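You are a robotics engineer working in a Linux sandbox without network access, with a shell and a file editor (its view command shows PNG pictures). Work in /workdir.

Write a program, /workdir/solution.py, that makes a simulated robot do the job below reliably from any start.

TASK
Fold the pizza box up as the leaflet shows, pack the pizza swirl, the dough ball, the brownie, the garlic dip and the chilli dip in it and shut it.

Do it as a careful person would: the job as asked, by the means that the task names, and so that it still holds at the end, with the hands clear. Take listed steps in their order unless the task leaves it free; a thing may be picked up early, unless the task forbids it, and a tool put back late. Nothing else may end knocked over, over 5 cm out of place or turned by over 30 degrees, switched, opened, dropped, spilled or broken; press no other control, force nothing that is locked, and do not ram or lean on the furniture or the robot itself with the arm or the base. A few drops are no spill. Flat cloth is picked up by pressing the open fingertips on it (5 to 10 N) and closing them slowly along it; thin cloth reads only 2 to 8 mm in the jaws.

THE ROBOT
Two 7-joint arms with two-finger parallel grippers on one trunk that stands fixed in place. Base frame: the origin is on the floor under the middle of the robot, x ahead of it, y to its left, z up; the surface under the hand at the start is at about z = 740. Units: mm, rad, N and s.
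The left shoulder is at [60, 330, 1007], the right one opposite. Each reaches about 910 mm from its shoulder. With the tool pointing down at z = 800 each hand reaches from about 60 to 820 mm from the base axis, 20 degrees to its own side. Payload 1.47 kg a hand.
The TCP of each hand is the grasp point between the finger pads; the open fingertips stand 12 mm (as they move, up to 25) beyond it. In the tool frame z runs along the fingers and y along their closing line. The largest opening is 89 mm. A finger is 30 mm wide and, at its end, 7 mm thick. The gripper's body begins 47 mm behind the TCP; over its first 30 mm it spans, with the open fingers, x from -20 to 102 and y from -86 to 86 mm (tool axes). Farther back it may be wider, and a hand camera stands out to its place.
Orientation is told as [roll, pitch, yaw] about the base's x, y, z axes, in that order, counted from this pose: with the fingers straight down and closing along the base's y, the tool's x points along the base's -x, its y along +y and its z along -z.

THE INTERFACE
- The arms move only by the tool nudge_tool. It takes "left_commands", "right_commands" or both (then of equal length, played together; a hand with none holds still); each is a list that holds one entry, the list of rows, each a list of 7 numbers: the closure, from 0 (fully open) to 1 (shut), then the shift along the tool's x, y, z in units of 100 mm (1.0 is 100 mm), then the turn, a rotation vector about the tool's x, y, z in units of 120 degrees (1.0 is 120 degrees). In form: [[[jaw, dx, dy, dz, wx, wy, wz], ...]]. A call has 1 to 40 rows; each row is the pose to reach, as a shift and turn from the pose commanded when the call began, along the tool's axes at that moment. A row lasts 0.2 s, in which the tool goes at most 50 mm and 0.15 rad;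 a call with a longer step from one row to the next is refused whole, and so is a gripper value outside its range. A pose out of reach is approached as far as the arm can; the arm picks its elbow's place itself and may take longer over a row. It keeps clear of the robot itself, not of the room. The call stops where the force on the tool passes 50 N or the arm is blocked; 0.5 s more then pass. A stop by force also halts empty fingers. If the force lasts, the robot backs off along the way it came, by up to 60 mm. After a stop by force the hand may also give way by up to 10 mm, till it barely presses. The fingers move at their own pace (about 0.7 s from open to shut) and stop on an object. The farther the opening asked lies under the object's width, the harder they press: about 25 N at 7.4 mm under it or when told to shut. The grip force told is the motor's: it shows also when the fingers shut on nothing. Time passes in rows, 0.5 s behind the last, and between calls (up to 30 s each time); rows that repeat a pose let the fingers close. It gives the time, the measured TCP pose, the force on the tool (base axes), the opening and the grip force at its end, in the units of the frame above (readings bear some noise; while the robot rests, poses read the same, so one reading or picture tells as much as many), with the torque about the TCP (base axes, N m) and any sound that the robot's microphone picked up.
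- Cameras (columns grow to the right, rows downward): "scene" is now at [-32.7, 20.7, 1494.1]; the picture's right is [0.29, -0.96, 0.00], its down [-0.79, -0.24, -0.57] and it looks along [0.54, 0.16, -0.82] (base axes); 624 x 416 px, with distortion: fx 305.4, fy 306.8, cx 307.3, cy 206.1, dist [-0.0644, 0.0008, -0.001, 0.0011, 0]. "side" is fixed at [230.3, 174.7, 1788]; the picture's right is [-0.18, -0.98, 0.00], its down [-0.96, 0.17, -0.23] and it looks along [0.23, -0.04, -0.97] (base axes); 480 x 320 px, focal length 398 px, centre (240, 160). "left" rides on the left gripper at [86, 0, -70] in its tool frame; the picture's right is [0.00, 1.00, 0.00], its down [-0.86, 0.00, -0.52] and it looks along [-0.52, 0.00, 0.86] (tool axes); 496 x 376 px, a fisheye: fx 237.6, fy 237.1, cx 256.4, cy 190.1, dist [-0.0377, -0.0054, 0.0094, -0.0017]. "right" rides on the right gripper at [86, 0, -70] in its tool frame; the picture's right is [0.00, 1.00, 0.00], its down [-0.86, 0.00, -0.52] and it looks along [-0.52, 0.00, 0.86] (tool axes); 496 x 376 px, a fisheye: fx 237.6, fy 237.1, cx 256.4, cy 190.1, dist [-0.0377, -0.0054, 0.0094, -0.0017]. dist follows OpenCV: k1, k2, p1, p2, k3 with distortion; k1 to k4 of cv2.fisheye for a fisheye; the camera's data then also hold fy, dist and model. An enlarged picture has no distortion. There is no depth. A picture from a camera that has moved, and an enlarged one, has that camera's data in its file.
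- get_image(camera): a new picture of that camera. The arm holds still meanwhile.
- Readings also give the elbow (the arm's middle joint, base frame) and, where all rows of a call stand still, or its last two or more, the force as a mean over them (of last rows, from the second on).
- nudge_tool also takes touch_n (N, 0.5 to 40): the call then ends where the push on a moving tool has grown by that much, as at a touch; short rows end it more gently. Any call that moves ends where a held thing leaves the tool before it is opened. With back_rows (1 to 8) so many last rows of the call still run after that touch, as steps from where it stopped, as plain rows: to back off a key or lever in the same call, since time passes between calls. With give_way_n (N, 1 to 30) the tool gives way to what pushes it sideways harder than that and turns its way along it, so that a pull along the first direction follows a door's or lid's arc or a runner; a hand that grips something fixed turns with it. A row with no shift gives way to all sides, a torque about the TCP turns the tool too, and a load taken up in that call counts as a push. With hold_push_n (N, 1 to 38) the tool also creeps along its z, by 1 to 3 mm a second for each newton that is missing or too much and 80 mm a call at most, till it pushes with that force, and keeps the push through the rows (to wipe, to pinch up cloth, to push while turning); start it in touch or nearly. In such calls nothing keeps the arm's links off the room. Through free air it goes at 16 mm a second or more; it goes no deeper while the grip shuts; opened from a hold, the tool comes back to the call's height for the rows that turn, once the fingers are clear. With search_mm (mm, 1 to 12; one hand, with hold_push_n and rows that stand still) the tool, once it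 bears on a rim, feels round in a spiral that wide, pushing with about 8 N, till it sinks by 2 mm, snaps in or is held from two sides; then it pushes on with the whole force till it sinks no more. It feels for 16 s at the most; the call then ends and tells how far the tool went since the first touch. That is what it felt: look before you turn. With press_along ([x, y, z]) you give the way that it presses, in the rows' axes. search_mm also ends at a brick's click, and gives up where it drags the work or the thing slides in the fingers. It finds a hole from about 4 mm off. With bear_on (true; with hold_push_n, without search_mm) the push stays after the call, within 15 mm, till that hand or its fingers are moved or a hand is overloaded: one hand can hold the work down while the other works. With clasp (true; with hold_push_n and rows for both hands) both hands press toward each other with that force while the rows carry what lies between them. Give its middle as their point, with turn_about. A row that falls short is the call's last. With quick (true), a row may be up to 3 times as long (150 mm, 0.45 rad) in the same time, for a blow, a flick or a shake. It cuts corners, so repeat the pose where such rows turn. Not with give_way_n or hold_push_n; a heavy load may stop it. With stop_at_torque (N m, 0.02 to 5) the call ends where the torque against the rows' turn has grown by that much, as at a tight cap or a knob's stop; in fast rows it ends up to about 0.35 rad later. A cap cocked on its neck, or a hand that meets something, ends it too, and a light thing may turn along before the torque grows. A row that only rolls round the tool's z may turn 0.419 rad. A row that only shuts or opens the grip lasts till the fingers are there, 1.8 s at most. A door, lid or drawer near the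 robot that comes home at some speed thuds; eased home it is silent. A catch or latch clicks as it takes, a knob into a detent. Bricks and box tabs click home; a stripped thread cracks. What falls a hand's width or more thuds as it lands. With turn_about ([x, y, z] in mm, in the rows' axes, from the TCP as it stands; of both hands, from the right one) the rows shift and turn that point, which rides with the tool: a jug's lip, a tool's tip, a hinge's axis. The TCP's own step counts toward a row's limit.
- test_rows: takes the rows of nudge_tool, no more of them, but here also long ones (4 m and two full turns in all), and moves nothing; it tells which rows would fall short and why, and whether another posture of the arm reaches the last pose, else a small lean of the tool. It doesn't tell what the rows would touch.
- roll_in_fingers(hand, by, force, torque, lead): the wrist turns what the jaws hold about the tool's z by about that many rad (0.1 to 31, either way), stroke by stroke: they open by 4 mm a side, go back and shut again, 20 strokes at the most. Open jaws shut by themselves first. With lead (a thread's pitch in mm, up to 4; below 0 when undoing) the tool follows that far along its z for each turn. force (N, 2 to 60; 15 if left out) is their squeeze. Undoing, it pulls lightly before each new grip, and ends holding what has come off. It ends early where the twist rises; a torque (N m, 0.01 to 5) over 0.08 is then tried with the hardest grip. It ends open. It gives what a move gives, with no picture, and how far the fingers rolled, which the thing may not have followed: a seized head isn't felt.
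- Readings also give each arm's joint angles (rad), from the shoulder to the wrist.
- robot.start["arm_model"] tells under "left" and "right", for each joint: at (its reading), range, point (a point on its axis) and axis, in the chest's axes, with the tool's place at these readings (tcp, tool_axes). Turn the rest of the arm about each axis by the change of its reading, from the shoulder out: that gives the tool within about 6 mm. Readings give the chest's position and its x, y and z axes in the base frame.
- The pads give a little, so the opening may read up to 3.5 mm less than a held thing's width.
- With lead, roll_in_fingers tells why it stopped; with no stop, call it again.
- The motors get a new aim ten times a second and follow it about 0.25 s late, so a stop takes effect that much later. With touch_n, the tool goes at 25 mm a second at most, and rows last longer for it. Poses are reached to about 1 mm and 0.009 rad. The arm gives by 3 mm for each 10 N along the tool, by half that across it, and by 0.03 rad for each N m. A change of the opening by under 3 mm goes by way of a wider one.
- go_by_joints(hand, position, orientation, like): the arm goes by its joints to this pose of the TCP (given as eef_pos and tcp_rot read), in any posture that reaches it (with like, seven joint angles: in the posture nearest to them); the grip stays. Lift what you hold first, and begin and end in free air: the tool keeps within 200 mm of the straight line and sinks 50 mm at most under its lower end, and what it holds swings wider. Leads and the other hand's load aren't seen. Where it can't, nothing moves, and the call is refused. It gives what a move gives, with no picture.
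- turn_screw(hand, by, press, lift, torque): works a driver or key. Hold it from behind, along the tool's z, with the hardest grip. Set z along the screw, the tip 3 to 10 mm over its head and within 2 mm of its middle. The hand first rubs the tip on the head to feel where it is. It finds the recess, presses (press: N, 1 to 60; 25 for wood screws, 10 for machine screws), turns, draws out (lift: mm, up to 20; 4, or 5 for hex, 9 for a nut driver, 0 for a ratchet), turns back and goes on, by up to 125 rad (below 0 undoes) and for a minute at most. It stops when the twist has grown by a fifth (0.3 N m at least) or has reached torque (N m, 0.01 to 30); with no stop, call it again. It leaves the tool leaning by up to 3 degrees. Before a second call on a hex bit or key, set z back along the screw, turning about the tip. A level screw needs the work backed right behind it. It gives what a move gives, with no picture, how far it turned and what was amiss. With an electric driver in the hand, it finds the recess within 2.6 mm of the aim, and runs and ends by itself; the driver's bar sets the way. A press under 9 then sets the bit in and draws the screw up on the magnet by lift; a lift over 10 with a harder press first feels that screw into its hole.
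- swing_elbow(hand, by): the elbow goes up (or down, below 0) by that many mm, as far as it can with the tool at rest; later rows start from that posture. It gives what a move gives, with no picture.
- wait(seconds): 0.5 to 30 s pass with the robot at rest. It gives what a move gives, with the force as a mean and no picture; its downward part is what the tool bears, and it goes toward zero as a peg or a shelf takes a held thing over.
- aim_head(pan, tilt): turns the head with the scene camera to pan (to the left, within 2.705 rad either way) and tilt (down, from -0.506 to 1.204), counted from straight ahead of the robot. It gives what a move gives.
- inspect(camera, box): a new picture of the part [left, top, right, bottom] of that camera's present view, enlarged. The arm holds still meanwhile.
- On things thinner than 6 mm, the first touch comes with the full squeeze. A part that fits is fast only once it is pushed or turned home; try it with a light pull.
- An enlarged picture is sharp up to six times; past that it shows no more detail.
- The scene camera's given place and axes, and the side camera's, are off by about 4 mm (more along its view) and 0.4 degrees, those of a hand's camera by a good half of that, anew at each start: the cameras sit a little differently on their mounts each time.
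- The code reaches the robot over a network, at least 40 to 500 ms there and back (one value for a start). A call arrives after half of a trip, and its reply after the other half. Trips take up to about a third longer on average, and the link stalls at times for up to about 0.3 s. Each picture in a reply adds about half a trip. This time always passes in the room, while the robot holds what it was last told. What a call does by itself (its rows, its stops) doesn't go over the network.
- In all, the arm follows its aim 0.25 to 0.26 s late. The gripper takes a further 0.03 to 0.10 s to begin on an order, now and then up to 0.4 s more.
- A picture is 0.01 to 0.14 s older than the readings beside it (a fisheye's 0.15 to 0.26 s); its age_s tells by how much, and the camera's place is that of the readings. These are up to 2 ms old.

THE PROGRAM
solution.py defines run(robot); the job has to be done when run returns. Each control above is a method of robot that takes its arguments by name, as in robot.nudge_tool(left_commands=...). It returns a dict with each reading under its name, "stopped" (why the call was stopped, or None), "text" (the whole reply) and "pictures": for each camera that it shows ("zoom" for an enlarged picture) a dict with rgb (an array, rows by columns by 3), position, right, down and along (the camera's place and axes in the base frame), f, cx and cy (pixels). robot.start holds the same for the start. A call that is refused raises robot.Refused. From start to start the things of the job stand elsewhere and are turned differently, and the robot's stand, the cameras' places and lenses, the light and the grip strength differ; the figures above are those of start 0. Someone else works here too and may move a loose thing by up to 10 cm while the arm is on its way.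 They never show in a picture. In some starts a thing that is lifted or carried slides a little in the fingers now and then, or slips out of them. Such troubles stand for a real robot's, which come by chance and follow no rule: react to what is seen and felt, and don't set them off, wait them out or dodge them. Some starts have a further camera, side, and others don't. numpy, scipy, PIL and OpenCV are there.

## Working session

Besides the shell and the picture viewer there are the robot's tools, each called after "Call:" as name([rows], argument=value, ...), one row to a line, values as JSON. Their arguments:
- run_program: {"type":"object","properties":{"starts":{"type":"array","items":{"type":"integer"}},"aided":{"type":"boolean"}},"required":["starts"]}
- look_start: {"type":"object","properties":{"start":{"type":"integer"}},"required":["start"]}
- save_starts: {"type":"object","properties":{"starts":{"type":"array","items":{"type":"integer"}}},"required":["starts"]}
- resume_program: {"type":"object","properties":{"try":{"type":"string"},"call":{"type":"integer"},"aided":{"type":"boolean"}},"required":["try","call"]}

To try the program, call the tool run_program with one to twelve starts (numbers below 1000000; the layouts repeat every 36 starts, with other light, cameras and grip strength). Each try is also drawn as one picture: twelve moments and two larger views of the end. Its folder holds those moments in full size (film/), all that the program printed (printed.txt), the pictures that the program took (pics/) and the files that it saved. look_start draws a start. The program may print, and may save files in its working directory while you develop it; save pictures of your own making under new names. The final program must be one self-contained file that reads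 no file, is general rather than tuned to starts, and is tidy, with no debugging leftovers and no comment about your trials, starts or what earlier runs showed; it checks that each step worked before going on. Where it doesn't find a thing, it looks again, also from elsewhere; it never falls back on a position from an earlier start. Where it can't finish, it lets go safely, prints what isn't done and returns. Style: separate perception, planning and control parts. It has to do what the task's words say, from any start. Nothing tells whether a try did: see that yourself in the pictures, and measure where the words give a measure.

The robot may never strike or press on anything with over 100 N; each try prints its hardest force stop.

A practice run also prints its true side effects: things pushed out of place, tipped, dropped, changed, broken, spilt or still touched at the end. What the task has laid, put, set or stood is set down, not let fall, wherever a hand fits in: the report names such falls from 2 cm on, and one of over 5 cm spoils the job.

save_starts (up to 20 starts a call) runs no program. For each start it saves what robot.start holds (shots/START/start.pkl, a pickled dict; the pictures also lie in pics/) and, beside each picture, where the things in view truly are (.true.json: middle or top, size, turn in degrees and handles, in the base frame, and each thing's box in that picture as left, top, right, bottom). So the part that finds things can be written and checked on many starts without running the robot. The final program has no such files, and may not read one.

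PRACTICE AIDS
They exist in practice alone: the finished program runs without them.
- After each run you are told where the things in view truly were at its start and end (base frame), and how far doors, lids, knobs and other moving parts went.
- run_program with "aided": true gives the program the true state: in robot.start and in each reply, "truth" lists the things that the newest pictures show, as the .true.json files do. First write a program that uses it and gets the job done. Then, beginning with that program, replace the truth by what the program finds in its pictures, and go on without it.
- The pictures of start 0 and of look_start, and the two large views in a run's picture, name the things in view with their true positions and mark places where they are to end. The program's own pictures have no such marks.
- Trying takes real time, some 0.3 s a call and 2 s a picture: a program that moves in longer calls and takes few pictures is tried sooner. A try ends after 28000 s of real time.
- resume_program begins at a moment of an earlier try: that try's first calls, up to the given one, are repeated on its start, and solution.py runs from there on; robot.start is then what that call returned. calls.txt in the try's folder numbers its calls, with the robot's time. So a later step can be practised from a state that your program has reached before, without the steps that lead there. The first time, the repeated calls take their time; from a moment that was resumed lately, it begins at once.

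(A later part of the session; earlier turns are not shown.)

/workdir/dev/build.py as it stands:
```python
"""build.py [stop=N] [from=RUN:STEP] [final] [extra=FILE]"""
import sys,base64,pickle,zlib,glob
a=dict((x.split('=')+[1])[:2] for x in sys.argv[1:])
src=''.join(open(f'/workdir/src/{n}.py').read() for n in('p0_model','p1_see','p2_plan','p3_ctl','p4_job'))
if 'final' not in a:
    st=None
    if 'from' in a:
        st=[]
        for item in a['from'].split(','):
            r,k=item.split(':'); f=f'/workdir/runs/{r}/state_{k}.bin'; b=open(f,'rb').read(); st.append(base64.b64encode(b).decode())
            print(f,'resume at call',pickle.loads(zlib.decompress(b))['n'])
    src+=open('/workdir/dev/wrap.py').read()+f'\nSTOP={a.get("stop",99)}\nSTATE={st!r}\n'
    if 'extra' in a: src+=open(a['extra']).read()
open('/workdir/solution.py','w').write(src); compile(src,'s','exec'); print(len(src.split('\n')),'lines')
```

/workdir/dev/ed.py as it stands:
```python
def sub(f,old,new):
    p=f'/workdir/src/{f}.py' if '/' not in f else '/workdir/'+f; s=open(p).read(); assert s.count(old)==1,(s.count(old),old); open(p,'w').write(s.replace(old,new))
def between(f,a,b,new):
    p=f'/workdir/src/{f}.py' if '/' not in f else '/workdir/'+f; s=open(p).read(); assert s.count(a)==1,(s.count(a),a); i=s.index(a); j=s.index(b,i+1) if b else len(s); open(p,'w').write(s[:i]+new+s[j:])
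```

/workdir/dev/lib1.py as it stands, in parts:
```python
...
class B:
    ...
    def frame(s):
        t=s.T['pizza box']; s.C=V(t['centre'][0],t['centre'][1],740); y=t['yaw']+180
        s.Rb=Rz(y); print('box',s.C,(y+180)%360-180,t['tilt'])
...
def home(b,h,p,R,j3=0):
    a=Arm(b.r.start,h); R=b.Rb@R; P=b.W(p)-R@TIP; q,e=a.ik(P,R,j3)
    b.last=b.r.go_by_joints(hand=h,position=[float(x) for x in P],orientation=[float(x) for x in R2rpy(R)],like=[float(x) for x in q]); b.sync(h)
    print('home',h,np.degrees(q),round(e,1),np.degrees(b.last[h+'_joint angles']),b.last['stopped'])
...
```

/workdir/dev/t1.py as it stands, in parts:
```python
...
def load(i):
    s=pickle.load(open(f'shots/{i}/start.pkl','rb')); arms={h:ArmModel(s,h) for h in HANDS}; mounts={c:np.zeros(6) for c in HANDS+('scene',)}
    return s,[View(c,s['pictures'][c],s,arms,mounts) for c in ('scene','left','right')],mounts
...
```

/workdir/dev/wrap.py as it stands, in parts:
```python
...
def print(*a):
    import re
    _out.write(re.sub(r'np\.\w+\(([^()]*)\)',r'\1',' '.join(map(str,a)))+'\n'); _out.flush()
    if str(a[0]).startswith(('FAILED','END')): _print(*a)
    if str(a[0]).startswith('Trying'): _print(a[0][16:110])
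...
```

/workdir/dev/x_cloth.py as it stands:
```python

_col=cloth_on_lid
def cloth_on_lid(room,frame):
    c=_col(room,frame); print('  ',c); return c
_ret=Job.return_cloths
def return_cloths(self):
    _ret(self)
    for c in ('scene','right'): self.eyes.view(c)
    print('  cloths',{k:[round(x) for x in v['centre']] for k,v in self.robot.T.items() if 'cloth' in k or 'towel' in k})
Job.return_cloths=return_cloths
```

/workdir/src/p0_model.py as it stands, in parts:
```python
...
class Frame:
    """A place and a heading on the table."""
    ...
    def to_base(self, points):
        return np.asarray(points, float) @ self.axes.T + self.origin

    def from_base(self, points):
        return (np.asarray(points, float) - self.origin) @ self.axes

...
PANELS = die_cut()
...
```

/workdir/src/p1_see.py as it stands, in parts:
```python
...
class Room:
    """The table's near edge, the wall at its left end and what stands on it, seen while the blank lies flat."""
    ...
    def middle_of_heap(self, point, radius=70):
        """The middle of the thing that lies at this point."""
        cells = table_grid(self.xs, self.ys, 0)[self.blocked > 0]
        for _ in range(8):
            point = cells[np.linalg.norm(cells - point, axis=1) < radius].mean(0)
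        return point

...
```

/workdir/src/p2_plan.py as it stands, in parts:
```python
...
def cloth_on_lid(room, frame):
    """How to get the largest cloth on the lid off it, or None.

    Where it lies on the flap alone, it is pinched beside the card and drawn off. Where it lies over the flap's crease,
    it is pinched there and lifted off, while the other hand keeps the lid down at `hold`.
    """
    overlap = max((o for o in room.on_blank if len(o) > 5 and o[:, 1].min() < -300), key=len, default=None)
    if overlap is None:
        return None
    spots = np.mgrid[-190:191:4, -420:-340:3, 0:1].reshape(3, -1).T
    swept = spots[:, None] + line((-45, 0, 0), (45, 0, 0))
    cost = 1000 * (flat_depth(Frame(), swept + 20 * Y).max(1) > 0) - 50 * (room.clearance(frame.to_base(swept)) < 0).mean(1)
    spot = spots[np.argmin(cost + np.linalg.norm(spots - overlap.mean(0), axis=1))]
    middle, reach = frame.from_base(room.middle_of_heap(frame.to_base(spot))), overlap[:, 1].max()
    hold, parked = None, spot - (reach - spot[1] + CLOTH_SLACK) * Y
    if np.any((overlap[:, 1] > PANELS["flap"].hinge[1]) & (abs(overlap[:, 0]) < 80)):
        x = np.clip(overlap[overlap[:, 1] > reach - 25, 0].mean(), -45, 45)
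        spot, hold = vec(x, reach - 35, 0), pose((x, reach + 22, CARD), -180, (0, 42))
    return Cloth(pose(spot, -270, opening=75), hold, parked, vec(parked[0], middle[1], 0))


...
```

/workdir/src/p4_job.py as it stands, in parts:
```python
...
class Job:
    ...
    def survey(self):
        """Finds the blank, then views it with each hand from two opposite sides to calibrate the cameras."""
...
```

```bash
cd /workdir && cat > /tmp/ed1.py <<'EOF'
exec(open('/workdir/dev/ed.py').read())
sub('p2_plan','''    if np.any((overlap[:, 1] > PANELS["flap"].hinge[1]) & (abs(overlap[:, 0]) < 80)):
''','''    if np.sum((overlap[:, 1] > PANELS["flap"].hinge[1]) & (abs(overlap[:, 0]) < 75)) > 5:
''')
sub('p2_plan','''    middle, reach = frame.from_base(room.middle_of_heap(frame.to_base(spot))), overlap[:, 1].max()
''','''    middle, reach = frame.from_base(room.middle_of_heap(frame.to_base(overlap.mean(0)))), overlap[:, 1].max()
''')
EOF
python /tmp/ed1.py; python dev/build.py extra=dev/x_cloth.py; python - <<'EOF'
import pickle,glob,numpy as np
np.set_printoptions(precision=0,suppress=True,linewidth=200)
exec(''.join(open(f'/workdir/src/{n}.py').read() for n in('p0_model','p1_see','p2_plan')))
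for f in sorted(glob.glob('/workdir/runs/07[89]*/survey.pkl'))+['/workdir/runs/074_start103/survey.pkl']:
    for s in pickle.load(open(f,'rb')):
        r=Room.__new__(Room); r.__dict__=s['room']; c=cloth_on_lid(r,Frame(*s['frame']))
        print(f[14:26],c and (c.pinch[:2],c.hold is not None,c.parked[:2],c.home[:2]))
        if '79_start32' in f:
            r.on_blank=r.on_blank[:1]; c=cloth_on_lid(r,Frame(*s['frame'])); print('  2nd',c and (c.pinch[:2],c.hold is not None,c.parked[:2],c.home[:2]))
EOF
```

```text
1983 lines
078_start13/ (array([  27., -354.]), True, array([  26., -579.]), array([  26., -409.]))
078_start19/ (array([  22., -399.]), False, array([  22., -531.]), array([  22., -449.]))
078_start19/ None
078_start21/ (array([   6., -399.]), False, array([   6., -552.]), array([   6., -421.]))
078_start21/ (array([ -30., -399.]), False, array([ -30., -527.]), array([ -30., -456.]))
078_start21/ None
078_start26/ (array([  34., -399.]), False, array([  34., -541.]), array([  34., -446.]))
078_start26/ None
078_start27/ (array([ -34., -399.]), False, array([ -34., -555.]), array([ -34., -419.]))
078_start27/ None
078_start32/ (array([  45., -318.]), True, array([  42., -615.]), array([  42., -382.]))
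079_start13/ (array([  28., -354.]), True, array([  26., -579.]), array([  26., -409.]))
079_start13/ (array([ 138., -345.]), False, array([ 138., -493.]), array([ 138., -347.]))
079_start13/ (array([ 138., -345.]), False, array([ 138., -489.]), array([ 138., -350.]))
079_start32/ (array([  45., -318.]), True, array([  42., -615.]), array([  42., -381.]))
  2nd (array([-122., -375.]), False, array([-122., -522.]), array([-122., -400.]))
079_start68/ (array([  45., -321.]), True, array([  42., -612.]), array([  42., -376.]))
074_start103 (array([ -10., -399.]), False, array([ -10., -524.]), array([ -10., -445.]))
074_start103 None
```

Call:
run_program(starts=[13,32,68,19,21,27,49], aided=true)

```text
start 13: the program ran to its end; ended at 168 s after 148 calls; force stops 0; side effects: none; picture: runs/080_start13/film.png
truly, at the start (base frame, mm): pizza box middle [413.0, 51.0, 741.0], turned 167.0 degrees; pizza swirl middle [550.0, 451.0, 761.0], turned -101.0 degrees; pizza box inside top [413.0, 49.0, 743.0], turned 167.0 degrees; dough ball middle [456.0, 468.0, 764.0], turned -61.0 degrees; brownie middle [363.0, 486.0, 760.0], turned -93.0 degrees; garlic dip middle [489.0, 383.0, 762.0], turned 79.0 degrees; chilli dip middle [395.0, 401.0, 762.0], turned 99.0 degrees; pizza box left side middle [528.0, 24.0, 741.0], turned to -0.0 degrees (shut 90.0, open 0.0); white serving board middle [449.0, 429.0, 745.0], turned 79.0 degrees; pizza box front wall middle [441.0, 171.0, 742.0], turned to 0.1 degrees (shut 90.0, open 0.0); pizza box back wall middle [385.0, -69.0, 742.0], turned to 0.0 degrees (shut 90.0, open 0.0); pizza box left front ear middle [556.0, 144.0, 742.0], turned to 0.1 degrees (shut 90.0, open 0.0); pizza box left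 back ear middle [501.0, -95.0, 742.0], turned to 0.0 degrees (shut 90.0, open 0.0); pizza box wall top middle [448.0, 200.0, 742.0], turned to -0.0 degrees (shut 90.0, open 0.0); pizza box right side middle [298.0, 77.0, 741.0], turned to 0.0 degrees (shut 90.0, open 0.0); pizza box inner wall middle [454.0, 229.0, 742.0], turned to -0.0 degrees (shut 90.0, open 0.0)
truly, at the end (base frame, mm): pizza box middle [418.0, 36.0, 741.0], turned 166.0 degrees; pizza swirl middle [550.0, 451.0, 761.0], turned -101.0 degrees; pizza box inside top [418.0, 34.0, 743.0], turned 166.0 degrees; dough ball middle [456.0, 468.0, 764.0], turned -61.0 degrees; brownie middle [363.0, 486.0, 760.0], turned -93.0 degrees; garlic dip middle [489.0, 383.0, 762.0], turned 79.0 degrees; chilli dip middle [395.0, 401.0, 762.0], turned 99.0 degrees; pizza box lid middle [360.0, -199.0, 744.0], turned to 1.0 degrees (shut 90.0, open 0.0); pizza box left lid wing middle [464.0, -228.0, 744.0], turned to 1.3 degrees (shut 90.0, open 0.0); pizza box lid flap middle [333.0, -308.0, 752.0], turned to 16.9 degrees (shut 90.0, open 0.0); yellow cloth middle [359.0, -333.0, 763.0]; pizza box back wall middle [388.0, -84.0, 742.0], turned to 0.2 degrees (shut 90.0, open 0.0); pizza box right lid wing middle [254.0, -176.0, 744.0], turned to 1.1 degrees (shut 90.0, open 0.0); red-striped towel middle [490.0, -323.0, 757.0]; pizza box left back ear middle [503.0, -112.0, 742.0], turned to 0.2 degrees (shut 90.0, open 0.0); pizza box right back ear middle [274.0, -55.0, 742.0], turned to 0.4 degrees (shut 90.0, open 0.0)
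truly, parts that move: pizza box left side turns from 90 (shut) to 0 (open) degrees: -0 at the start, -0 to 0.1 on the way, 0.1 at the end; pizza box front wall turns from 90 (shut) to 0 (open) degrees: 0.1 at the start, 0.1 to 0.1 on the way, 0.1 at the end; pizza box back wall turns from 90 (shut) to 0 (open) degrees: 0 at the start, -0.1 to 1.5 on the way, 0.2 at the end; pizza box left front ear turns from 90 (shut) to 0 (open) degrees: 0.1 at the start, 0.1 to 0.1 on the way, 0.1 at the end; pizza box left back ear turns from 90 (shut) to 0 (open) degrees: 0 at the start, 0 to 0.2 on the way, 0.2 at the end; pizza box wall top turns from 90 (shut) to 0 (open) degrees: -0 at the start, -0 to -0 on the way, -0 at the end; pizza box right side turns from 90 (shut) to 0 (open) degrees: 0 at the start, 0 to 0 on the way, 0 at the end; pizza box inner wall turns from 90 (shut) to 0 (open) degrees: -0 at the start, -0 to -0 on the way, -0 at the end
get the cloth off the blank: no flat pizza box is in sight
get the cloth off the blank: no flat pizza box is in sight
get the cloth off the blank: no flat pizza box is in sight
get the cloth off the blank: no flat pizza box is in sight
FAILED call 145 Trouble('no flat pizza box is in sight') @ perform:1475 > park_cloths:1577 > survey:1509 k2=1 k3=17 Fw=1 Nw=1

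start 32: the program ran to its end; ended at 835 s after 501 calls; force stops 1, the hardest at 50 N; side effects: red towel was pushed out of place; yellow cloth was pushed out of place; picture: runs/080_start32/film.png
truly, at the start (base frame, mm): pizza box middle [482.0, 163.0, 741.0], turned 177.0 degrees; pizza swirl middle [474.0, 575.0, 761.0], turned -85.0 degrees; pizza box inside top [482.0, 161.0, 743.0], turned 177.0 degrees; dough ball middle [379.0, 567.0, 764.0], turned -45.0 degrees; brownie middle [285.0, 559.0, 760.0], turned -77.0 degrees; garlic dip middle [434.0, 493.0, 762.0], turned 95.0 degrees; chilli dip middle [338.0, 486.0, 762.0], turned 115.0 degrees; white serving board middle [383.0, 527.0, 745.0], turned 95.0 degrees; pizza box left back ear middle [593.0, 34.0, 741.0], turned to 0.0 degrees (shut 90.0, open 0.0); pizza box back wall middle [476.0, 40.0, 742.0], turned to 0.1 degrees (shut 90.0, open 0.0); pizza box left lid wing middle [577.0, -87.0, 743.0], turned to -0.0 degrees (shut 90.0, open 0.0); pizza box lid middle [469.0, -78.0, 743.0], turned to 0.7 degrees (shut 90.0, open 0.0); pizza box inner wall middle [491.0, 345.0, 742.0], turned to 0.0 degrees (shut 90.0, open 0.0); pizza box wall top middle [490.0, 316.0, 742.0], turned to 0.0 degrees (shut 90.0, open 0.0); pizza box left side middle [600.0, 157.0, 741.0], turned to 0.0 degrees (shut 90.0, open 0.0); pizza box right front ear middle [370.0, 291.0, 742.0], turned to 0.0 degrees (shut 90.0, open 0.0)
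truly, at the end (base frame, mm): pizza box middle [431.0, 149.0, 741.0], turned 179.0 degrees; pizza swirl middle [474.0, 575.0, 761.0], turned -85.0 degrees; pizza box inside top [431.0, 147.0, 743.0], turned 179.0 degrees; dough ball middle [379.0, 567.0, 764.0], turned -45.0 degrees; brownie middle [285.0, 559.0, 760.0], turned -77.0 degrees; garlic dip middle [434.0, 493.0, 762.0], turned 95.0 degrees; chilli dip middle [338.0, 486.0, 762.0], turned 115.0 degrees; pizza box wall top middle [433.0, 242.0, 795.0], turned to 88.4 degrees (shut 90.0, open 0.0); pizza box lid flap middle [424.0, -196.0, 790.0], turned to 37.2 degrees (shut 90.0, open 0.0); pizza box inner wall middle [433.0, 238.0, 769.0], turned to 90.8 degrees (shut 90.0, open 0.0); pizza box front wall middle [433.0, 246.0, 768.0], turned to 89.5 degrees (shut 90.0, open 0.0); pizza box right front ear middle [371.0, 243.0, 768.0], turned to 89.6 degrees (shut 90.0, open 0.0); pizza box left front ear middle [495.0, 241.0, 768.0], turned to 89.6 degrees (shut 90.0, open 0.0); pizza box right side middle [339.0, 151.0, 768.0], turned to 90.0 degrees (shut 90.0, open 0.0); pizza box left side middle [522.0, 147.0, 768.0], turned to 90.1 degrees (shut 90.0, open 0.0); pizza box lid middle [426.0, -91.0, 758.0], turned to 9.0 degrees (shut 90.0, open 0.0)
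truly, parts that move: pizza box left back ear turns from 90 (shut) to 0 (open) degrees: 0 at the start, -64.4 to 154 on the way, 90.2 at the end; pizza box back wall turns from 90 (shut) to 0 (open) degrees: 0.1 at the start, -0.7 to 1.6 on the way, -0.1 at the end; pizza box left lid wing turns from 90 (shut) to 0 (open) degrees: -0 at the start, -0 to 1 on the way, 0.7 at the end; pizza box lid turns from 90 (shut) to 0 (open) degrees: 0.7 at the start, -0.2 to 12.3 on the way, 9 at the end; pizza box inner wall turns from 90 (shut) to 0 (open) degrees: 0 at the start, 0 to 110.5 on the way, 90.8 at the end; pizza box wall top turns from 90 (shut) to 0 (open) degrees: 0 at the start, 0 to 97 on the way, 88.4 at the end; pizza box left side turns from 90 (shut) to 0 (open) degrees: 0 at the start, 0 to 156.7 on the way, 90.1 at the end; pizza box right front ear turns from 90 (shut) to 0 (open) degrees: 0 at the start, -55.4 to 149.5 on the way, 89.6 at the end
get the cloth off the blank: stopped in row 1 (left hand): the force on the tool passed its li
fold up the back wall: the back wall does not stay up
fold up the back wall: the back wall does not stay up
fold up the back wall: the back wall does not stay up
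fold up the back wall: the back wall does not stay up
FAILED call 496 Trouble('the back wall does not stay up') @ perform:1475 > fold_back:1735 > check_angle:1542 Fs=90 Ns=90 Ffe=90 Nfe=90 Fbe=90 Nbe=92 f1=90 f2=88 f3=91 k2=8 k3=37

start 68: the program ran to its end; ended at 779 s after 430 calls; force stops 1, the hardest at 50 N; side effects: red towel was pushed out of place; picture: runs/080_start68/film.png
truly, at the start (base frame, mm): pizza box middle [482.0, 163.0, 741.0], turned 177.0 degrees; pizza swirl middle [474.0, 575.0, 761.0], turned -85.0 degrees; pizza box inside top [482.0, 161.0, 743.0], turned 177.0 degrees; dough ball middle [379.0, 567.0, 764.0], turned -45.0 degrees; brownie middle [285.0, 559.0, 760.0], turned -77.0 degrees; garlic dip middle [434.0, 493.0, 762.0], turned 95.0 degrees; chilli dip middle [338.0, 486.0, 762.0], turned 115.0 degrees; pizza box right back ear middle [358.0, 46.0, 742.0], turned to 0.0 degrees (shut 90.0, open 0.0); pizza box right side middle [364.0, 169.0, 741.0], turned to 0.0 degrees (shut 90.0, open 0.0); pizza box back wall middle [476.0, 40.0, 742.0], turned to 0.1 degrees (shut 90.0, open 0.0); pizza box right lid wing middle [361.0, -76.0, 743.0], turned to -0.0 degrees (shut 90.0, open 0.0); pizza box right front ear middle [370.0, 291.0, 742.0], turned to 0.0 degrees (shut 90.0, open 0.0); white serving board middle [383.0, 527.0, 745.0], turned 95.0 degrees; pizza box lid middle [469.0, -78.0, 743.0], turned to 0.7 degrees (shut 90.0, open 0.0); pizza box left back ear middle [593.0, 34.0, 741.0], turned to 0.0 degrees (shut 90.0, open 0.0); pizza box left side middle [600.0, 157.0, 741.0], turned to 0.0 degrees (shut 90.0, open 0.0)
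truly, at the end (base frame, mm): pizza box middle [438.0, 201.0, 742.0], turned -173.0 degrees; pizza swirl middle [474.0, 575.0, 761.0], turned -85.0 degrees; pizza box inside top [438.0, 199.0, 743.0], turned -173.0 degrees; dough ball middle [379.0, 567.0, 764.0], turned -45.0 degrees; brownie middle [285.0, 559.0, 760.0], turned -77.0 degrees; garlic dip middle [434.0, 493.0, 762.0], turned 95.0 degrees; chilli dip middle [338.0, 486.0, 762.0], turned 115.0 degrees; pizza box back wall middle [453.0, 78.0, 742.0], turned to -0.0 degrees (shut 90.0, open 0.0); pizza box left back ear middle [511.0, 116.0, 768.0], turned to 89.6 degrees (shut 90.0, open 0.0); pizza box right back ear middle [388.0, 101.0, 768.0], turned to 90.6 degrees (shut 90.0, open 0.0); pizza box lid middle [468.0, -39.0, 741.0], turned to 0.0 degrees (shut 90.0, open 0.0); pizza box right lid wing middle [361.0, -56.0, 742.0], turned to 0.6 degrees (shut 90.0, open 0.0); pizza box left lid wing middle [576.0, -29.0, 742.0], turned to 0.9 degrees (shut 90.0, open 0.0); pizza box lid flap middle [482.0, -148.0, 754.0], turned to 33.2 degrees (shut 90.0, open 0.0); pizza box right side middle [347.0, 189.0, 768.0], turned to 90.1 degrees (shut 90.0, open 0.0); pizza box left side middle [529.0, 212.0, 768.0], turned to 90.2 degrees (shut 90.0, open 0.0)
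truly, parts that move: pizza box right back ear turns from 90 (shut) to 0 (open) degrees: 0 at the start, -56.5 to 155.9 on the way, 90.6 at the end; pizza box right side turns from 90 (shut) to 0 (open) degrees: 0 at the start, 0 to 154.2 on the way, 90.1 at the end; pizza box back wall turns from 90 (shut) to 0 (open) degrees: 0.1 at the start, -0.6 to 2 on the way, -0 at the end; pizza box right lid wing turns from 90 (shut) to 0 (open) degrees: -0 at the start, -0 to 0.8 on the way, 0.6 at the end; pizza box right front ear turns from 90 (shut) to 0 (open) degrees: 0 at the start, -56.6 to 152.7 on the way, 89.6 at the end; pizza box lid turns from 90 (shut) to 0 (open) degrees: 0.7 at the start, -0.2 to 12.4 on the way, 0 at the end; pizza box left back ear turns from 90 (shut) to 0 (open) degrees: 0 at the start, -66.5 to 153.1 on the way, 89.6 at the end; pizza box left side turns from 90 (shut) to 0 (open) degrees: 0 at the start, 0 to 157.5 on the way, 90.2 at the end
get the cloth off the blank: stopped in row 1 (left hand): the force on the tool passed its li
get the lid's edge off the table: the flap's edge is not on the pad
get the lid's edge off the table: the flap's edge is not on the pad
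get the lid's edge off the table: the flap's edge is not on the pad
get the lid's edge off the table: the flap's edge is not on the pad
FAILED call 423 Trouble("the flap's edge is not on the pad") @ perform:1475 > lift_flap:1722 > lift:1651 Fs=90 Ns=90 Ffe=90 Nfe=90 Fbe=90 Nbe=91 f1=90 f2=93 f3=86 k3=65 Fw=1

start 19: the program ran to its end; ended at 866 s after 522 calls; force stops 0; side effects: none; picture: runs/080_start19/film.png
truly, at the start (base frame, mm): pizza box middle [617.0, 192.0, 741.0], turned 179.0 degrees; pizza swirl middle [450.0, 495.0, 761.0], turned 93.0 degrees; pizza box inside top [617.0, 190.0, 743.0], turned 179.0 degrees; dough ball middle [545.0, 499.0, 764.0], turned 133.0 degrees; brownie middle [640.0, 504.0, 760.0], turned 101.0 degrees; garlic dip middle [493.0, 575.0, 762.0], turned -87.0 degrees; chilli dip middle [589.0, 579.0, 762.0], turned -67.0 degrees; pizza box right back ear middle [498.0, 70.0, 741.0], turned to 0.0 degrees (shut 90.0, open 0.0); pizza box right lid wing middle [507.0, -52.0, 741.0], turned to 0.0 degrees (shut 90.0, open 0.0); pizza box right side middle [499.0, 193.0, 741.0], turned to 0.0 degrees (shut 90.0, open 0.0); pizza box back wall middle [616.0, 68.0, 741.0], turned to -0.0 degrees (shut 90.0, open 0.0); pizza box lid middle [615.0, -50.0, 741.0], turned to 0.0 degrees (shut 90.0, open 0.0); white serving board middle [543.0, 539.0, 745.0], turned -87.0 degrees; pizza box right front ear middle [501.0, 315.0, 741.0], turned to -0.0 degrees (shut 90.0, open 0.0); pizza box inner wall middle [619.0, 374.0, 741.0], turned to -0.0 degrees (shut 90.0, open 0.0); pizza box lid flap middle [614.0, -163.0, 741.0], turned to 0.0 degrees (shut 90.0, open 0.0)
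truly, at the end (base frame, mm): pizza box middle [413.0, 204.0, 741.0], turned 172.0 degrees; pizza swirl middle [440.0, 164.0, 754.0], turned 62.0 degrees; pizza box inside top [413.0, 202.0, 743.0], turned 172.0 degrees; dough ball middle [373.0, 172.0, 757.0], turned 106.0 degrees; brownie middle [421.0, 235.0, 753.0], turned 82.0 degrees; garlic dip middle [365.0, 243.0, 755.0], turned -54.0 degrees; chilli dip middle [468.0, 230.0, 755.0], turned -31.0 degrees; red-striped towel middle [613.0, -278.0, 755.0]; pizza box wall top middle [426.0, 296.0, 795.0], turned to 87.6 degrees (shut 90.0, open 0.0); pizza box front wall middle [426.0, 300.0, 768.0], turned to 89.5 degrees (shut 90.0, open 0.0); pizza box inner wall middle [425.0, 293.0, 769.0], turned to 92.2 degrees (shut 90.0, open 0.0); pizza box lid flap middle [425.0, 288.0, 767.0], turned to 85.0 degrees (shut 90.0, open 0.0); pizza box right front ear middle [364.0, 304.0, 768.0], turned to 89.6 degrees (shut 90.0, open 0.0); pizza box left front ear middle [487.0, 288.0, 768.0], turned to 89.6 degrees (shut 90.0, open 0.0); pizza box lid middle [413.0, 197.0, 792.0], turned to 94.1 degrees (shut 90.0, open 0.0); white serving board middle [543.0, 539.0, 745.0], turned -87.0 degrees
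truly, parts that move: pizza box right back ear turns from 90 (shut) to 0 (open) degrees: 0 at the start, -64.1 to 160.6 on the way, 89.5 at the end; pizza box right lid wing turns from 90 (shut) to 0 (open) degrees: 0 at the start, -0.1 to 164.4 on the way, 95.6 at the end; pizza box right side turns from 90 (shut) to 0 (open) degrees: 0 at the start, 0 to 156.5 on the way, 90.2 at the end; pizza box back wall turns from 90 (shut) to 0 (open) degrees: -0 at the start, -0.1 to 90.5 on the way, 87.7 at the end; pizza box lid turns from 90 (shut) to 0 (open) degrees: 0 at the start, -0.3 to 94.1 on the way, 94.1 at the end; pizza box right front ear turns from 90 (shut) to 0 (open) degrees: -0 at the start, -64.2 to 150.1 on the way, 89.6 at the end; pizza box inner wall turns from 90 (shut) to 0 (open) degrees: -0 at the start, -0 to 109 on the way, 92.2 at the end; pizza box lid flap turns from 90 (shut) to 0 (open) degrees: 0 at the start, 0 to 103.4 on the way, 85 at the end
END t=866 Fs=90 Ns=90 Ffe=90 Nfe=90 Fbe=90 Nbe=90 f1=90 f2=88 f3=92 k1=88 k2=94 k3=85 Fw=96 Nw=96

start 21: the program ran to its end; ended at 1101 s after 557 calls; force stops 0; side effects: none; picture: runs/080_start21/film.png
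truly, at the start (base frame, mm): pizza box middle [412.0, 179.0, 741.0], turned -158.0 degrees; pizza swirl middle [345.0, 471.0, 761.0], turned 104.0 degrees; pizza box inside top [413.0, 177.0, 743.0], turned -158.0 degrees; dough ball middle [437.0, 494.0, 764.0], turned 144.0 degrees; brownie middle [529.0, 518.0, 760.0], turned 112.0 degrees; garlic dip middle [371.0, 558.0, 762.0], turned -76.0 degrees; chilli dip middle [464.0, 582.0, 762.0], turned -56.0 degrees; pizza box back wall middle [459.0, 65.0, 742.0], turned to 0.0 degrees (shut 90.0, open 0.0); pizza box left back ear middle [568.0, 111.0, 741.0], turned to 0.0 degrees (shut 90.0, open 0.0); pizza box right back ear middle [350.0, 20.0, 741.0], turned to 0.0 degrees (shut 90.0, open 0.0); pizza box lid middle [505.0, -44.0, 742.0], turned to 0.5 degrees (shut 90.0, open 0.0); white serving board middle [427.0, 533.0, 745.0], turned -76.0 degrees; pizza box left side middle [521.0, 224.0, 741.0], turned to 0.0 degrees (shut 90.0, open 0.0); pizza box left lid wing middle [606.0, -6.0, 742.0], turned to -0.0 degrees (shut 90.0, open 0.0); pizza box right side middle [303.0, 134.0, 741.0], turned to 0.0 degrees (shut 90.0, open 0.0); pizza box right lid wing middle [406.0, -89.0, 742.0], turned to -0.0 degrees (shut 90.0, open 0.0)
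truly, at the end (base frame, mm): pizza box middle [490.0, 259.0, 741.0], turned 176.0 degrees; pizza swirl middle [519.0, 219.0, 754.0], turned 75.0 degrees; pizza box inside top [489.0, 257.0, 743.0], turned 176.0 degrees; dough ball middle [451.0, 226.0, 757.0], turned 117.0 degrees; brownie middle [494.0, 291.0, 753.0], turned 86.0 degrees; garlic dip middle [439.0, 294.0, 755.0], turned -115.0 degrees; chilli dip middle [544.0, 290.0, 755.0], turned -91.0 degrees; red-striped towel middle [570.0, -198.0, 756.0]; pizza box wall top middle [496.0, 352.0, 795.0], turned to 81.1 degrees (shut 90.0, open 0.0); pizza box front wall middle [496.0, 355.0, 768.0], turned to 89.6 degrees (shut 90.0, open 0.0); pizza box inner wall middle [496.0, 348.0, 769.0], turned to 98.6 degrees (shut 90.0, open 0.0); pizza box lid flap middle [496.0, 344.0, 767.0], turned to 85.3 degrees (shut 90.0, open 0.0); pizza box right front ear middle [434.0, 356.0, 768.0], turned to 89.6 degrees (shut 90.0, open 0.0); pizza box left front ear middle [558.0, 348.0, 768.0], turned to 89.6 degrees (shut 90.0, open 0.0); white serving board middle [427.0, 533.0, 745.0], turned -76.0 degrees; pizza box lid middle [489.0, 252.0, 792.0], turned to 93.8 degrees (shut 90.0, open 0.0)
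truly, parts that move: pizza box back wall turns from 90 (shut) to 0 (open) degrees: 0 at the start, -0.2 to 90.5 on the way, 87.8 at the end; pizza box left back ear turns from 90 (shut) to 0 (open) degrees: 0 at the start, -68.5 to 149.9 on the way, 89.7 at the end; pizza box right back ear turns from 90 (shut) to 0 (open) degrees: 0 at the start, -54.7 to 159 on the way, 89.4 at the end; pizza box lid turns from 90 (shut) to 0 (open) degrees: 0.5 at the start, -0.2 to 93.8 on the way, 93.8 at the end; pizza box left side turns from 90 (shut) to 0 (open) degrees: 0 at the start, 0 to 158.1 on the way, 88.9 at the end; pizza box left lid wing turns from 90 (shut) to 0 (open) degrees: -0 at the start, -0 to 163.4 on the way, 95.7 at the end; pizza box right side turns from 90 (shut) to 0 (open) degrees: 0 at the start, 0 to 153.6 on the way, 88.8 at the end; pizza box right lid wing turns from 90 (shut) to 0 (open) degrees: -0 at the start, -0 to 163.3 on the way, 95.6 at the end
END t=1100 Fs=89 Ns=89 Ffe=90 Nfe=90 Fbe=90 Nbe=89 f1=90 f2=81 f3=99 k1=88 k2=94 k3=85 Fw=96 Nw=96

start 27: the program ran to its end; ended at 773 s after 465 calls; force stops 3, the hardest at 51 N; side effects: red towel was pushed out of place; picture: runs/080_start27/film.png
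truly, at the start (base frame, mm): pizza box middle [468.0, 181.0, 742.0], turned -155.0 degrees; pizza swirl middle [454.0, 508.0, 761.0], turned 90.0 degrees; pizza box inside top [469.0, 179.0, 743.0], turned -155.0 degrees; dough ball middle [549.0, 508.0, 764.0], turned 130.0 degrees; brownie middle [644.0, 509.0, 760.0], turned 98.0 degrees; garlic dip middle [501.0, 586.0, 762.0], turned -90.0 degrees; chilli dip middle [597.0, 587.0, 762.0], turned -70.0 degrees; pizza box right back ear middle [413.0, 20.0, 742.0], turned to 0.0 degrees (shut 90.0, open 0.0); pizza box right side middle [361.0, 131.0, 742.0], turned to -0.0 degrees (shut 90.0, open 0.0); pizza box back wall middle [521.0, 69.0, 742.0], turned to -0.0 degrees (shut 90.0, open 0.0); pizza box right lid wing middle [474.0, -87.0, 742.0], turned to -0.0 degrees (shut 90.0, open 0.0); pizza box inner wall middle [391.0, 346.0, 742.0], turned to -0.0 degrees (shut 90.0, open 0.0); pizza box right front ear middle [310.0, 242.0, 742.0], turned to 0.0 degrees (shut 90.0, open 0.0); white serving board middle [549.0, 548.0, 745.0], turned -90.0 degrees; pizza box wall top middle [403.0, 319.0, 742.0], turned to -0.0 degrees (shut 90.0, open 0.0); pizza box lid middle [571.0, -38.0, 742.0], turned to 0.5 degrees (shut 90.0, open 0.0)
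truly, at the end (base frame, mm): pizza box middle [443.0, 264.0, 741.0], turned 171.0 degrees; pizza swirl middle [454.0, 508.0, 761.0], turned 90.0 degrees; pizza box inside top [443.0, 263.0, 743.0], turned 171.0 degrees; dough ball middle [549.0, 508.0, 764.0], turned 130.0 degrees; brownie middle [644.0, 509.0, 760.0], turned 98.0 degrees; garlic dip middle [501.0, 586.0, 762.0], turned -90.0 degrees; chilli dip middle [597.0, 587.0, 762.0], turned -70.0 degrees; pizza box back wall middle [424.0, 143.0, 743.0], turned to 4.2 degrees (shut 90.0, open 0.0); pizza box right back ear middle [367.0, 182.0, 768.0], turned to 89.9 degrees (shut 90.0, open 0.0); pizza box left back ear middle [490.0, 162.0, 768.0], turned to 88.7 degrees (shut 90.0, open 0.0); pizza box lid middle [406.0, 26.0, 749.0], turned to -2.0 degrees (shut 90.0, open 0.0); red-striped towel middle [491.0, 15.0, 750.0]; pizza box right lid wing middle [299.0, 40.0, 749.0], turned to 1.4 degrees (shut 90.0, open 0.0); pizza box left lid wing middle [512.0, 6.0, 749.0], turned to -1.0 degrees (shut 90.0, open 0.0); pizza box lid flap middle [389.0, -83.0, 763.0], turned to 28.2 degrees (shut 90.0, open 0.0); yellow cloth middle [409.0, -249.0, 760.0]
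truly, parts that move: pizza box right back ear turns from 90 (shut) to 0 (open) degrees: 0 at the start, -54.8 to 155.9 on the way, 89.9 at the end; pizza box right side turns from 90 (shut) to 0 (open) degrees: -0 at the start, -0.1 to 153.8 on the way, 90.1 at the end; pizza box back wall turns from 90 (shut) to 0 (open) degrees: -0 at the start, -0.1 to 18.4 on the way, 4.2 at the end; pizza box right lid wing turns from 90 (shut) to 0 (open) degrees: -0 at the start, -0 to 1.5 on the way, 1.4 at the end; pizza box inner wall turns from 90 (shut) to 0 (open) degrees: -0 at the start, -0 to 100.5 on the way, 91.1 at the end; pizza box right front ear turns from 90 (shut) to 0 (open) degrees: 0 at the start, -54.8 to 150.4 on the way, 89.6 at the end; pizza box wall top turns from 90 (shut) to 0 (open) degrees: -0 at the start, -0 to 97.8 on the way, 88.1 at the end; pizza box lid turns from 90 (shut) to 0 (open) degrees: 0.5 at the start, -3.5 to 21.9 on the way, -2 at the end
get the lid's edge off the table: the flap's edge is not on the pad
fold up the far wing: stopped in row 5 (left hand): the force on the tool passed its limit at 
fold up the far wing: stopped in row 6 (left hand): the force on the tool passed its limit at 
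fold up the far wing: stopped in row 6 (left hand): the force on the tool passed its limit at 
fold up the far wing: the far wing's edge is not on the pad
FAILED call 458 Trouble("the far wing's edge is not on the pad") @ perform:1475 > fold:1659 > lift:1651 Fs=90 Ns=90 Ffe=90 Nfe=90 Fbe=89 Nbe=90 f1=90 f2=88 f3=91 k3=28 Nw=1

start 49: the program ran to its end; ended at 121 s after 121 calls; force stops 1, the hardest at 50 N; side effects: none; picture: runs/080_start49/film.png
truly, at the start (base frame, mm): pizza box middle [413.0, 51.0, 741.0], turned 167.0 degrees; pizza swirl middle [550.0, 451.0, 761.0], turned -101.0 degrees; pizza box inside top [413.0, 49.0, 743.0], turned 167.0 degrees; dough ball middle [456.0, 468.0, 764.0], turned -61.0 degrees; brownie middle [363.0, 486.0, 760.0], turned -93.0 degrees; garlic dip middle [489.0, 383.0, 762.0], turned 79.0 degrees; chilli dip middle [395.0, 401.0, 762.0], turned 99.0 degrees; pizza box left side middle [528.0, 24.0, 741.0], turned to -0.0 degrees (shut 90.0, open 0.0); pizza box back wall middle [385.0, -69.0, 742.0], turned to 0.0 degrees (shut 90.0, open 0.0); pizza box left back ear middle [501.0, -95.0, 742.0], turned to 0.0 degrees (shut 90.0, open 0.0); pizza box front wall middle [441.0, 171.0, 742.0], turned to 0.1 degrees (shut 90.0, open 0.0); pizza box left front ear middle [556.0, 144.0, 742.0], turned to 0.1 degrees (shut 90.0, open 0.0); pizza box right side middle [298.0, 77.0, 741.0], turned to 0.0 degrees (shut 90.0, open 0.0); pizza box wall top middle [448.0, 200.0, 742.0], turned to -0.0 degrees (shut 90.0, open 0.0); pizza box right back ear middle [271.0, -42.0, 741.0], turned to 0.0 degrees (shut 90.0, open 0.0); pizza box lid middle [359.0, -184.0, 743.0], turned to 0.8 degrees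 (shut 90.0, open 0.0)
truly, at the end (base frame, mm): pizza box middle [419.0, 48.0, 741.0], turned 167.0 degrees; pizza swirl middle [550.0, 451.0, 761.0], turned -101.0 degrees; pizza box inside top [419.0, 47.0, 743.0], turned 167.0 degrees; dough ball middle [456.0, 468.0, 764.0], turned -61.0 degrees; brownie middle [363.0, 486.0, 760.0], turned -93.0 degrees; garlic dip middle [489.0, 383.0, 762.0], turned 79.0 degrees; chilli dip middle [395.0, 401.0, 762.0], turned 99.0 degrees; yellow cloth middle [342.0, -365.0, 755.0]; pizza box lid middle [367.0, -187.0, 742.0], turned to 0.3 degrees (shut 90.0, open 0.0); pizza box lid flap middle [343.0, -296.0, 752.0], turned to 25.7 degrees (shut 90.0, open 0.0); pizza box left lid wing middle [471.0, -214.0, 743.0], turned to 1.5 degrees (shut 90.0, open 0.0); pizza box right lid wing middle [261.0, -167.0, 743.0], turned to 1.3 degrees (shut 90.0, open 0.0); red-striped towel middle [489.0, -319.0, 757.0]; pizza box back wall middle [392.0, -72.0, 742.0], turned to 0.1 degrees (shut 90.0, open 0.0); pizza box left back ear middle [508.0, -97.0, 742.0], turned to 0.2 degrees (shut 90.0, open 0.0); pizza box right back ear middle [277.0, -46.0, 742.0], turned to 0.1 degrees (shut 90.0, open 0.0)
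truly, parts that move: pizza box left side turns from 90 (shut) to 0 (open) degrees: -0 at the start, -0 to -0 on the way, -0 at the end; pizza box back wall turns from 90 (shut) to 0 (open) degrees: 0 at the start, -0.2 to 2 on the way, 0.1 at the end; pizza box left back ear turns from 90 (shut) to 0 (open) degrees: 0 at the start, 0 to 0.2 on the way, 0.2 at the end; pizza box front wall turns from 90 (shut) to 0 (open) degrees: 0.1 at the start, 0.1 to 0.1 on the way, 0.1 at the end; pizza box left front ear turns from 90 (shut) to 0 (open) degrees: 0.1 at the start, 0.1 to 0.1 on the way, 0.1 at the end; pizza box right side turns from 90 (shut) to 0 (open) degrees: 0 at the start, 0 to 0 on the way, 0 at the end; pizza box wall top turns from 90 (shut) to 0 (open) degrees: -0 at the start, -0 to -0 on the way, -0 at the end; pizza box right back ear turns from 90 (shut) to 0 (open) degrees: 0 at the start, 0 to 0.1 on the way, 0.1 at the end
get the cloth off the blank: stopped in row 2 (left hand): the force on the tool passed its li
get the cloth off the blank: no flat pizza box is in sight
get the cloth off the blank: no flat pizza box is in sight
get the cloth off the blank: no flat pizza box is in sight
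FAILED call 118 Trouble('no flat pizza box is in sight') @ perform:1475 > park_cloths:1577 > survey:1509 k3=26 Fw=2 Nw=1
```

```bash
cd /workdir; for s in 13 49 32 68 27; do r=runs/080_start$s; echo $r; cat $r/out.txt | grep -v "look#" | sed -E 's/array//g; s/ +/ /g' | cut -c1-200 | awk '/^== [3-9] /{next} {print}' ; done
```

```text
runs/080_start13
== 0 find the blank (call 0, t=0, real 0)
 !! 8 perform>survey>mind_elbows left hand out of reach, approached as far as the arm can: row 1
 survey True [413.3 50.5 -13.1] (602.0, 188.0, [262, 26]) {}
== 1 get the cloth off the blank (call 17, t=15, real 33)
 Cloth(pinch=([ 29.1, -353. , 0. , -270. , 0. , 0. , 75. , 0. ]), hold=([ 29.1, -296. , 3. , -180. , 0. , 42. , 0. , 0. ]), parked=([ 26., -580., 0.]), home=([ 26. , -408.5, 0. ]))
 !! 20 t_off>hover>travel>mind_elbows right hand out of reach, approached as far as the arm can: row 1
Trying again to get the cloth off the blank: no flat pizza box is in sight
Trying again to get the cloth off the blank: no flat pizza box is in sight
Trying again to get the cloth off the blank: no flat pizza box is in sight
Trying again to get the cloth off the blank: no flat pizza box is in sight
FAILED call 145 Trouble('no flat pizza box is in sight') @ perform:1475 > park_cloths:1577 > survey:1509 k2=1 k3=17 Fw=1 Nw=1
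runs/080_start49
== 0 find the blank (call 0, t=0, real 0)
 !! 8 perform>survey>mind_elbows left hand out of reach, approached as far as the arm can: row 1
 survey True [413.9 51.1 -13.1] (602.0, 188.0, [272, 21]) {}
== 1 get the cloth off the blank (call 17, t=13, real 30)
 !! 18 perform>mind_elbows right hand out of reach, approached as far as the arm can: row 1
 Cloth(pinch=([ 29.5, -350.8, 0. , -270. , 0. , 0. , 75. , 0. ]), hold=([ 29.5, -293.8, 3. , -180. , 0. , 42. , 0. , 0. ]), parked=([ 22. , -582.2, 0. ]), home=([ 22. , -407.3, 0. ]))
 !! 21 t_off>hover>travel>mind_elbows right hand out of reach, approached as far as the arm can: row 1
 !! 22 ths>lift_off>hover>mind_elbows right hand out of reach, approached as far as the arm can: row 1
Trying again to get the cloth off the blank: stopped in row 2 (left hand): the force on the tool passed its limit at 50 N (the readings are from after the stop); the commanded pose is now the measured
 !! 44 perform>back_out>mind_elbows right hand out of reach, approached as far as the arm can: row 1
Trying again to get the cloth off the blank: no flat pizza box is in sight
Trying again to get the cloth off the blank: no flat pizza box is in sight
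Trying again to get the cloth off the blank: no flat pizza box is in sight
FAILED call 118 Trouble('no flat pizza box is in sight') @ perform:1475 > park_cloths:1577 > survey:1509 k3=26 Fw=2 Nw=1
runs/080_start32
== 0 find the blank (call 0, t=0, real 0)
 survey True [482.5 163.2 -3. ] (704.0, 192.0, [15, 461]) {}
== 1 get the cloth off the blank (call 16, t=13, real 29)
 Cloth(pinch=([ 45. , -318.1, 0. , -270. , 0. , 0. , 75. , 0. ]), hold=([ 45. , -261.1, 3. , -180. , 0. , 42. , 0. , 0. ]), parked=([ 42. , -614.9, 0. ]), home=([ 42. , -381.7, 0. ]))
Trying again to get the cloth off the blank: stopped in row 1 (left hand): the force on the tool passed its limit at 50 N (the readings are from after the stop); the commanded pose is now the measured
 survey True [491.2 165.9 -3.7] (702.0, 188.0, [2, 382]) {'red-striped towel': [508, -220, 761], 'yellow cloth': [318, -254, 760]}
 Cloth(pinch=([ 40.6, -336.9, 0. , -270. , 0. , 0. , 75. , 0. ]), hold=([ 40.6, -279.9, 3. , -180. , 0. , 42. , 0. , 0. ]), parked=([ 34. , -596.1, 0. ]), home=([ 34., -381., 0.]))
 survey True [489.7 165.9 -4.4] (702.0, 192.0, [4, 7]) {'red-striped towel': [481, -465, 763], 'yellow cloth': [318, -254, 760]}
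 Cloth(pinch=([ -86., -399., 0., -270., 0., 0., 75., 0.]), hold=None, parked=([ -86., -534., 0.]), home=([ -86. , -407.1, 0. ]))
 !! 162 park_cloths>survey>mind_elbows left hand out of reach, approached as far as the arm can: row 1
 survey True [489.4 166.1 -4.4] (704.0, 188.0, []) {'red-striped towel': [481, -465, 763], 'yellow cloth': [308, -333, 754]}
 None
== 2 fold up the far side (call 167, t=247, real 762)
== 10 get the lid's edge off the table (call 346, t=591, real 1231)
== 11 fold up the back wall (call 367, t=627, real 1278)
Trying again to fold up the back wall: the back wall does not stay up
Trying again to fold up the back wall: the back wall does not stay up
Trying again to fold up the back wall: the back wall does not stay up
Trying again to fold up the back wall: the back wall does not stay up
FAILED call 496 Trouble('the back wall does not stay up') @ perform:1475 > fold_back:1735 > check_angle:1542 Fs=90 Ns=90 Ffe=90 Nfe=90 Fbe=90 Nbe=92 f1=90 f2=88 f3=91 k2=8 k3=37
runs/080_start68
== 0 find the blank (call 0, t=0, real 0)
 !! 1 perform>mind_elbows left hand out of reach, approached as far as the arm can: row 1
 !! 5 perform>survey>mind_elbows left hand out of reach, approached as far as the arm can: row 1
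 survey True [482. 161.9 -3. ] (700.0, 188.0, [25, 465]) {}
== 1 get the cloth off the blank (call 18, t=16, real 31)
 Cloth(pinch=([ 45. , -320.8, 0. , -270. , 0. , 0. , 75. , 0. ]), hold=([ 45. , -263.8, 3. , -180. , 0. , 42. , 0. , 0. ]), parked=([ 42. , -612.2, 0. ]), home=([ 42. , -378.2, 0. ]))
Trying again to get the cloth off the blank: stopped in row 1 (left hand): the force on the tool passed its limit at 50 N (the readings are from after the stop); the commanded pose is now the measured
 survey True [494. 155. -2.5] (700.0, 188.0, [787]) {'red-striped towel': [490, -213, 759], 'yellow cloth': [318, -254, 760]}
 Cloth(pinch=([ 32. , -300.3, 0. , -270. , 0. , 0. , 75. , 0. ]), hold=([ 32. , -243.3, 3. , -180. , 0. , 42. , 0. , 0. ]), parked=([ 2. , -632.7, 0. ]), home=([ 2. , -355.2, 0. ]))
 !! 120 park_cloths>survey>mind_elbows left hand out of reach, approached as far as the arm can: row 1
 survey True [493.6 155.1 -2.5] (698.0, 188.0, []) {'red-striped towel': [450, -504, 758], 'yellow cloth': [318, -254, 760]}
 None
== 2 fold up the far side (call 125, t=199, real 586)
 !! 142 perform>mind_elbows left hand out of reach, approached as far as the arm can: row 1
== 10 get the lid's edge off the table (call 305, t=560, real 1095)
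Trying again to get the lid's edge off the table: the flap's edge is not on the pad
Trying again to get the lid's edge off the table: the flap's edge is not on the pad
Trying again to get the lid's edge off the table: the flap's edge is not on the pad
Trying again to get the lid's edge off the table: the flap's edge is not on the pad
FAILED call 423 Trouble("the flap's edge is not on the pad") @ perform:1475 > lift_flap:1722 > lift:1651 Fs=90 Ns=90 Ffe=90 Nfe=90 Fbe=90 Nbe=91 f1=90 f2=93 f3=86 k3=65 Fw=1
runs/080_start27
== 0 find the blank (call 0, t=0, real 0)
 survey True [467.9 180.9 25.1] (702.0, 288.0, [124]) {}
== 1 get the cloth off the blank (call 16, t=12, real 26)
 Cloth(pinch=([ -34., -399., 0., -270., 0., 0., 75., 0.]), hold=None, parked=([ -34., -555., 0.]), home=([ -34. , -418.9, 0. ]))
 survey True [468. 180.6 25.1] (700.0, 288.0, [1]) {'red-striped towel': [639, -276, 751], 'yellow cloth': [418, -254, 760]}
 None
== 2 fold up the far side (call 60, t=84, real 238)
== 10 get the lid's edge off the table (call 254, t=436, real 772)
Trying again to get the lid's edge off the table: the flap's edge is not on the pad
== 11 fold up the back wall (call 309, t=518, real 926)
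== 12 fold up the far wing (call 333, t=561, real 1017)
Trying again to fold up the far wing: stopped in row 5 (left hand): the force on the tool passed its limit at 50 N (the readings are from after the stop); the commanded pose is now the measured one
Trying again to fold up the far wing: stopped in row 6 (left hand): the force on the tool passed its limit at 51 N (the readings are from after the stop); the commanded pose is now the measured one
 !! 381 perform>back_out>mind_elbows right hand out of reach, approached as far as the arm can: row 1
Trying again to fold up the far wing: stopped in row 6 (left hand): the force on the tool passed its limit at 50 N (the readings are from after the stop); the commanded pose is now the measured one
Trying again to fold up the far wing: the far wing's edge is not on the pad
FAILED call 458 Trouble("the far wing's edge is not on the pad") @ perform:1475 > fold:1659 > lift:1651 Fs=90 Ns=90 Ffe=90 Nfe=90 Fbe=89 Nbe=90 f1=90 f2=88 f3=91 k3=28 Nw=1
```

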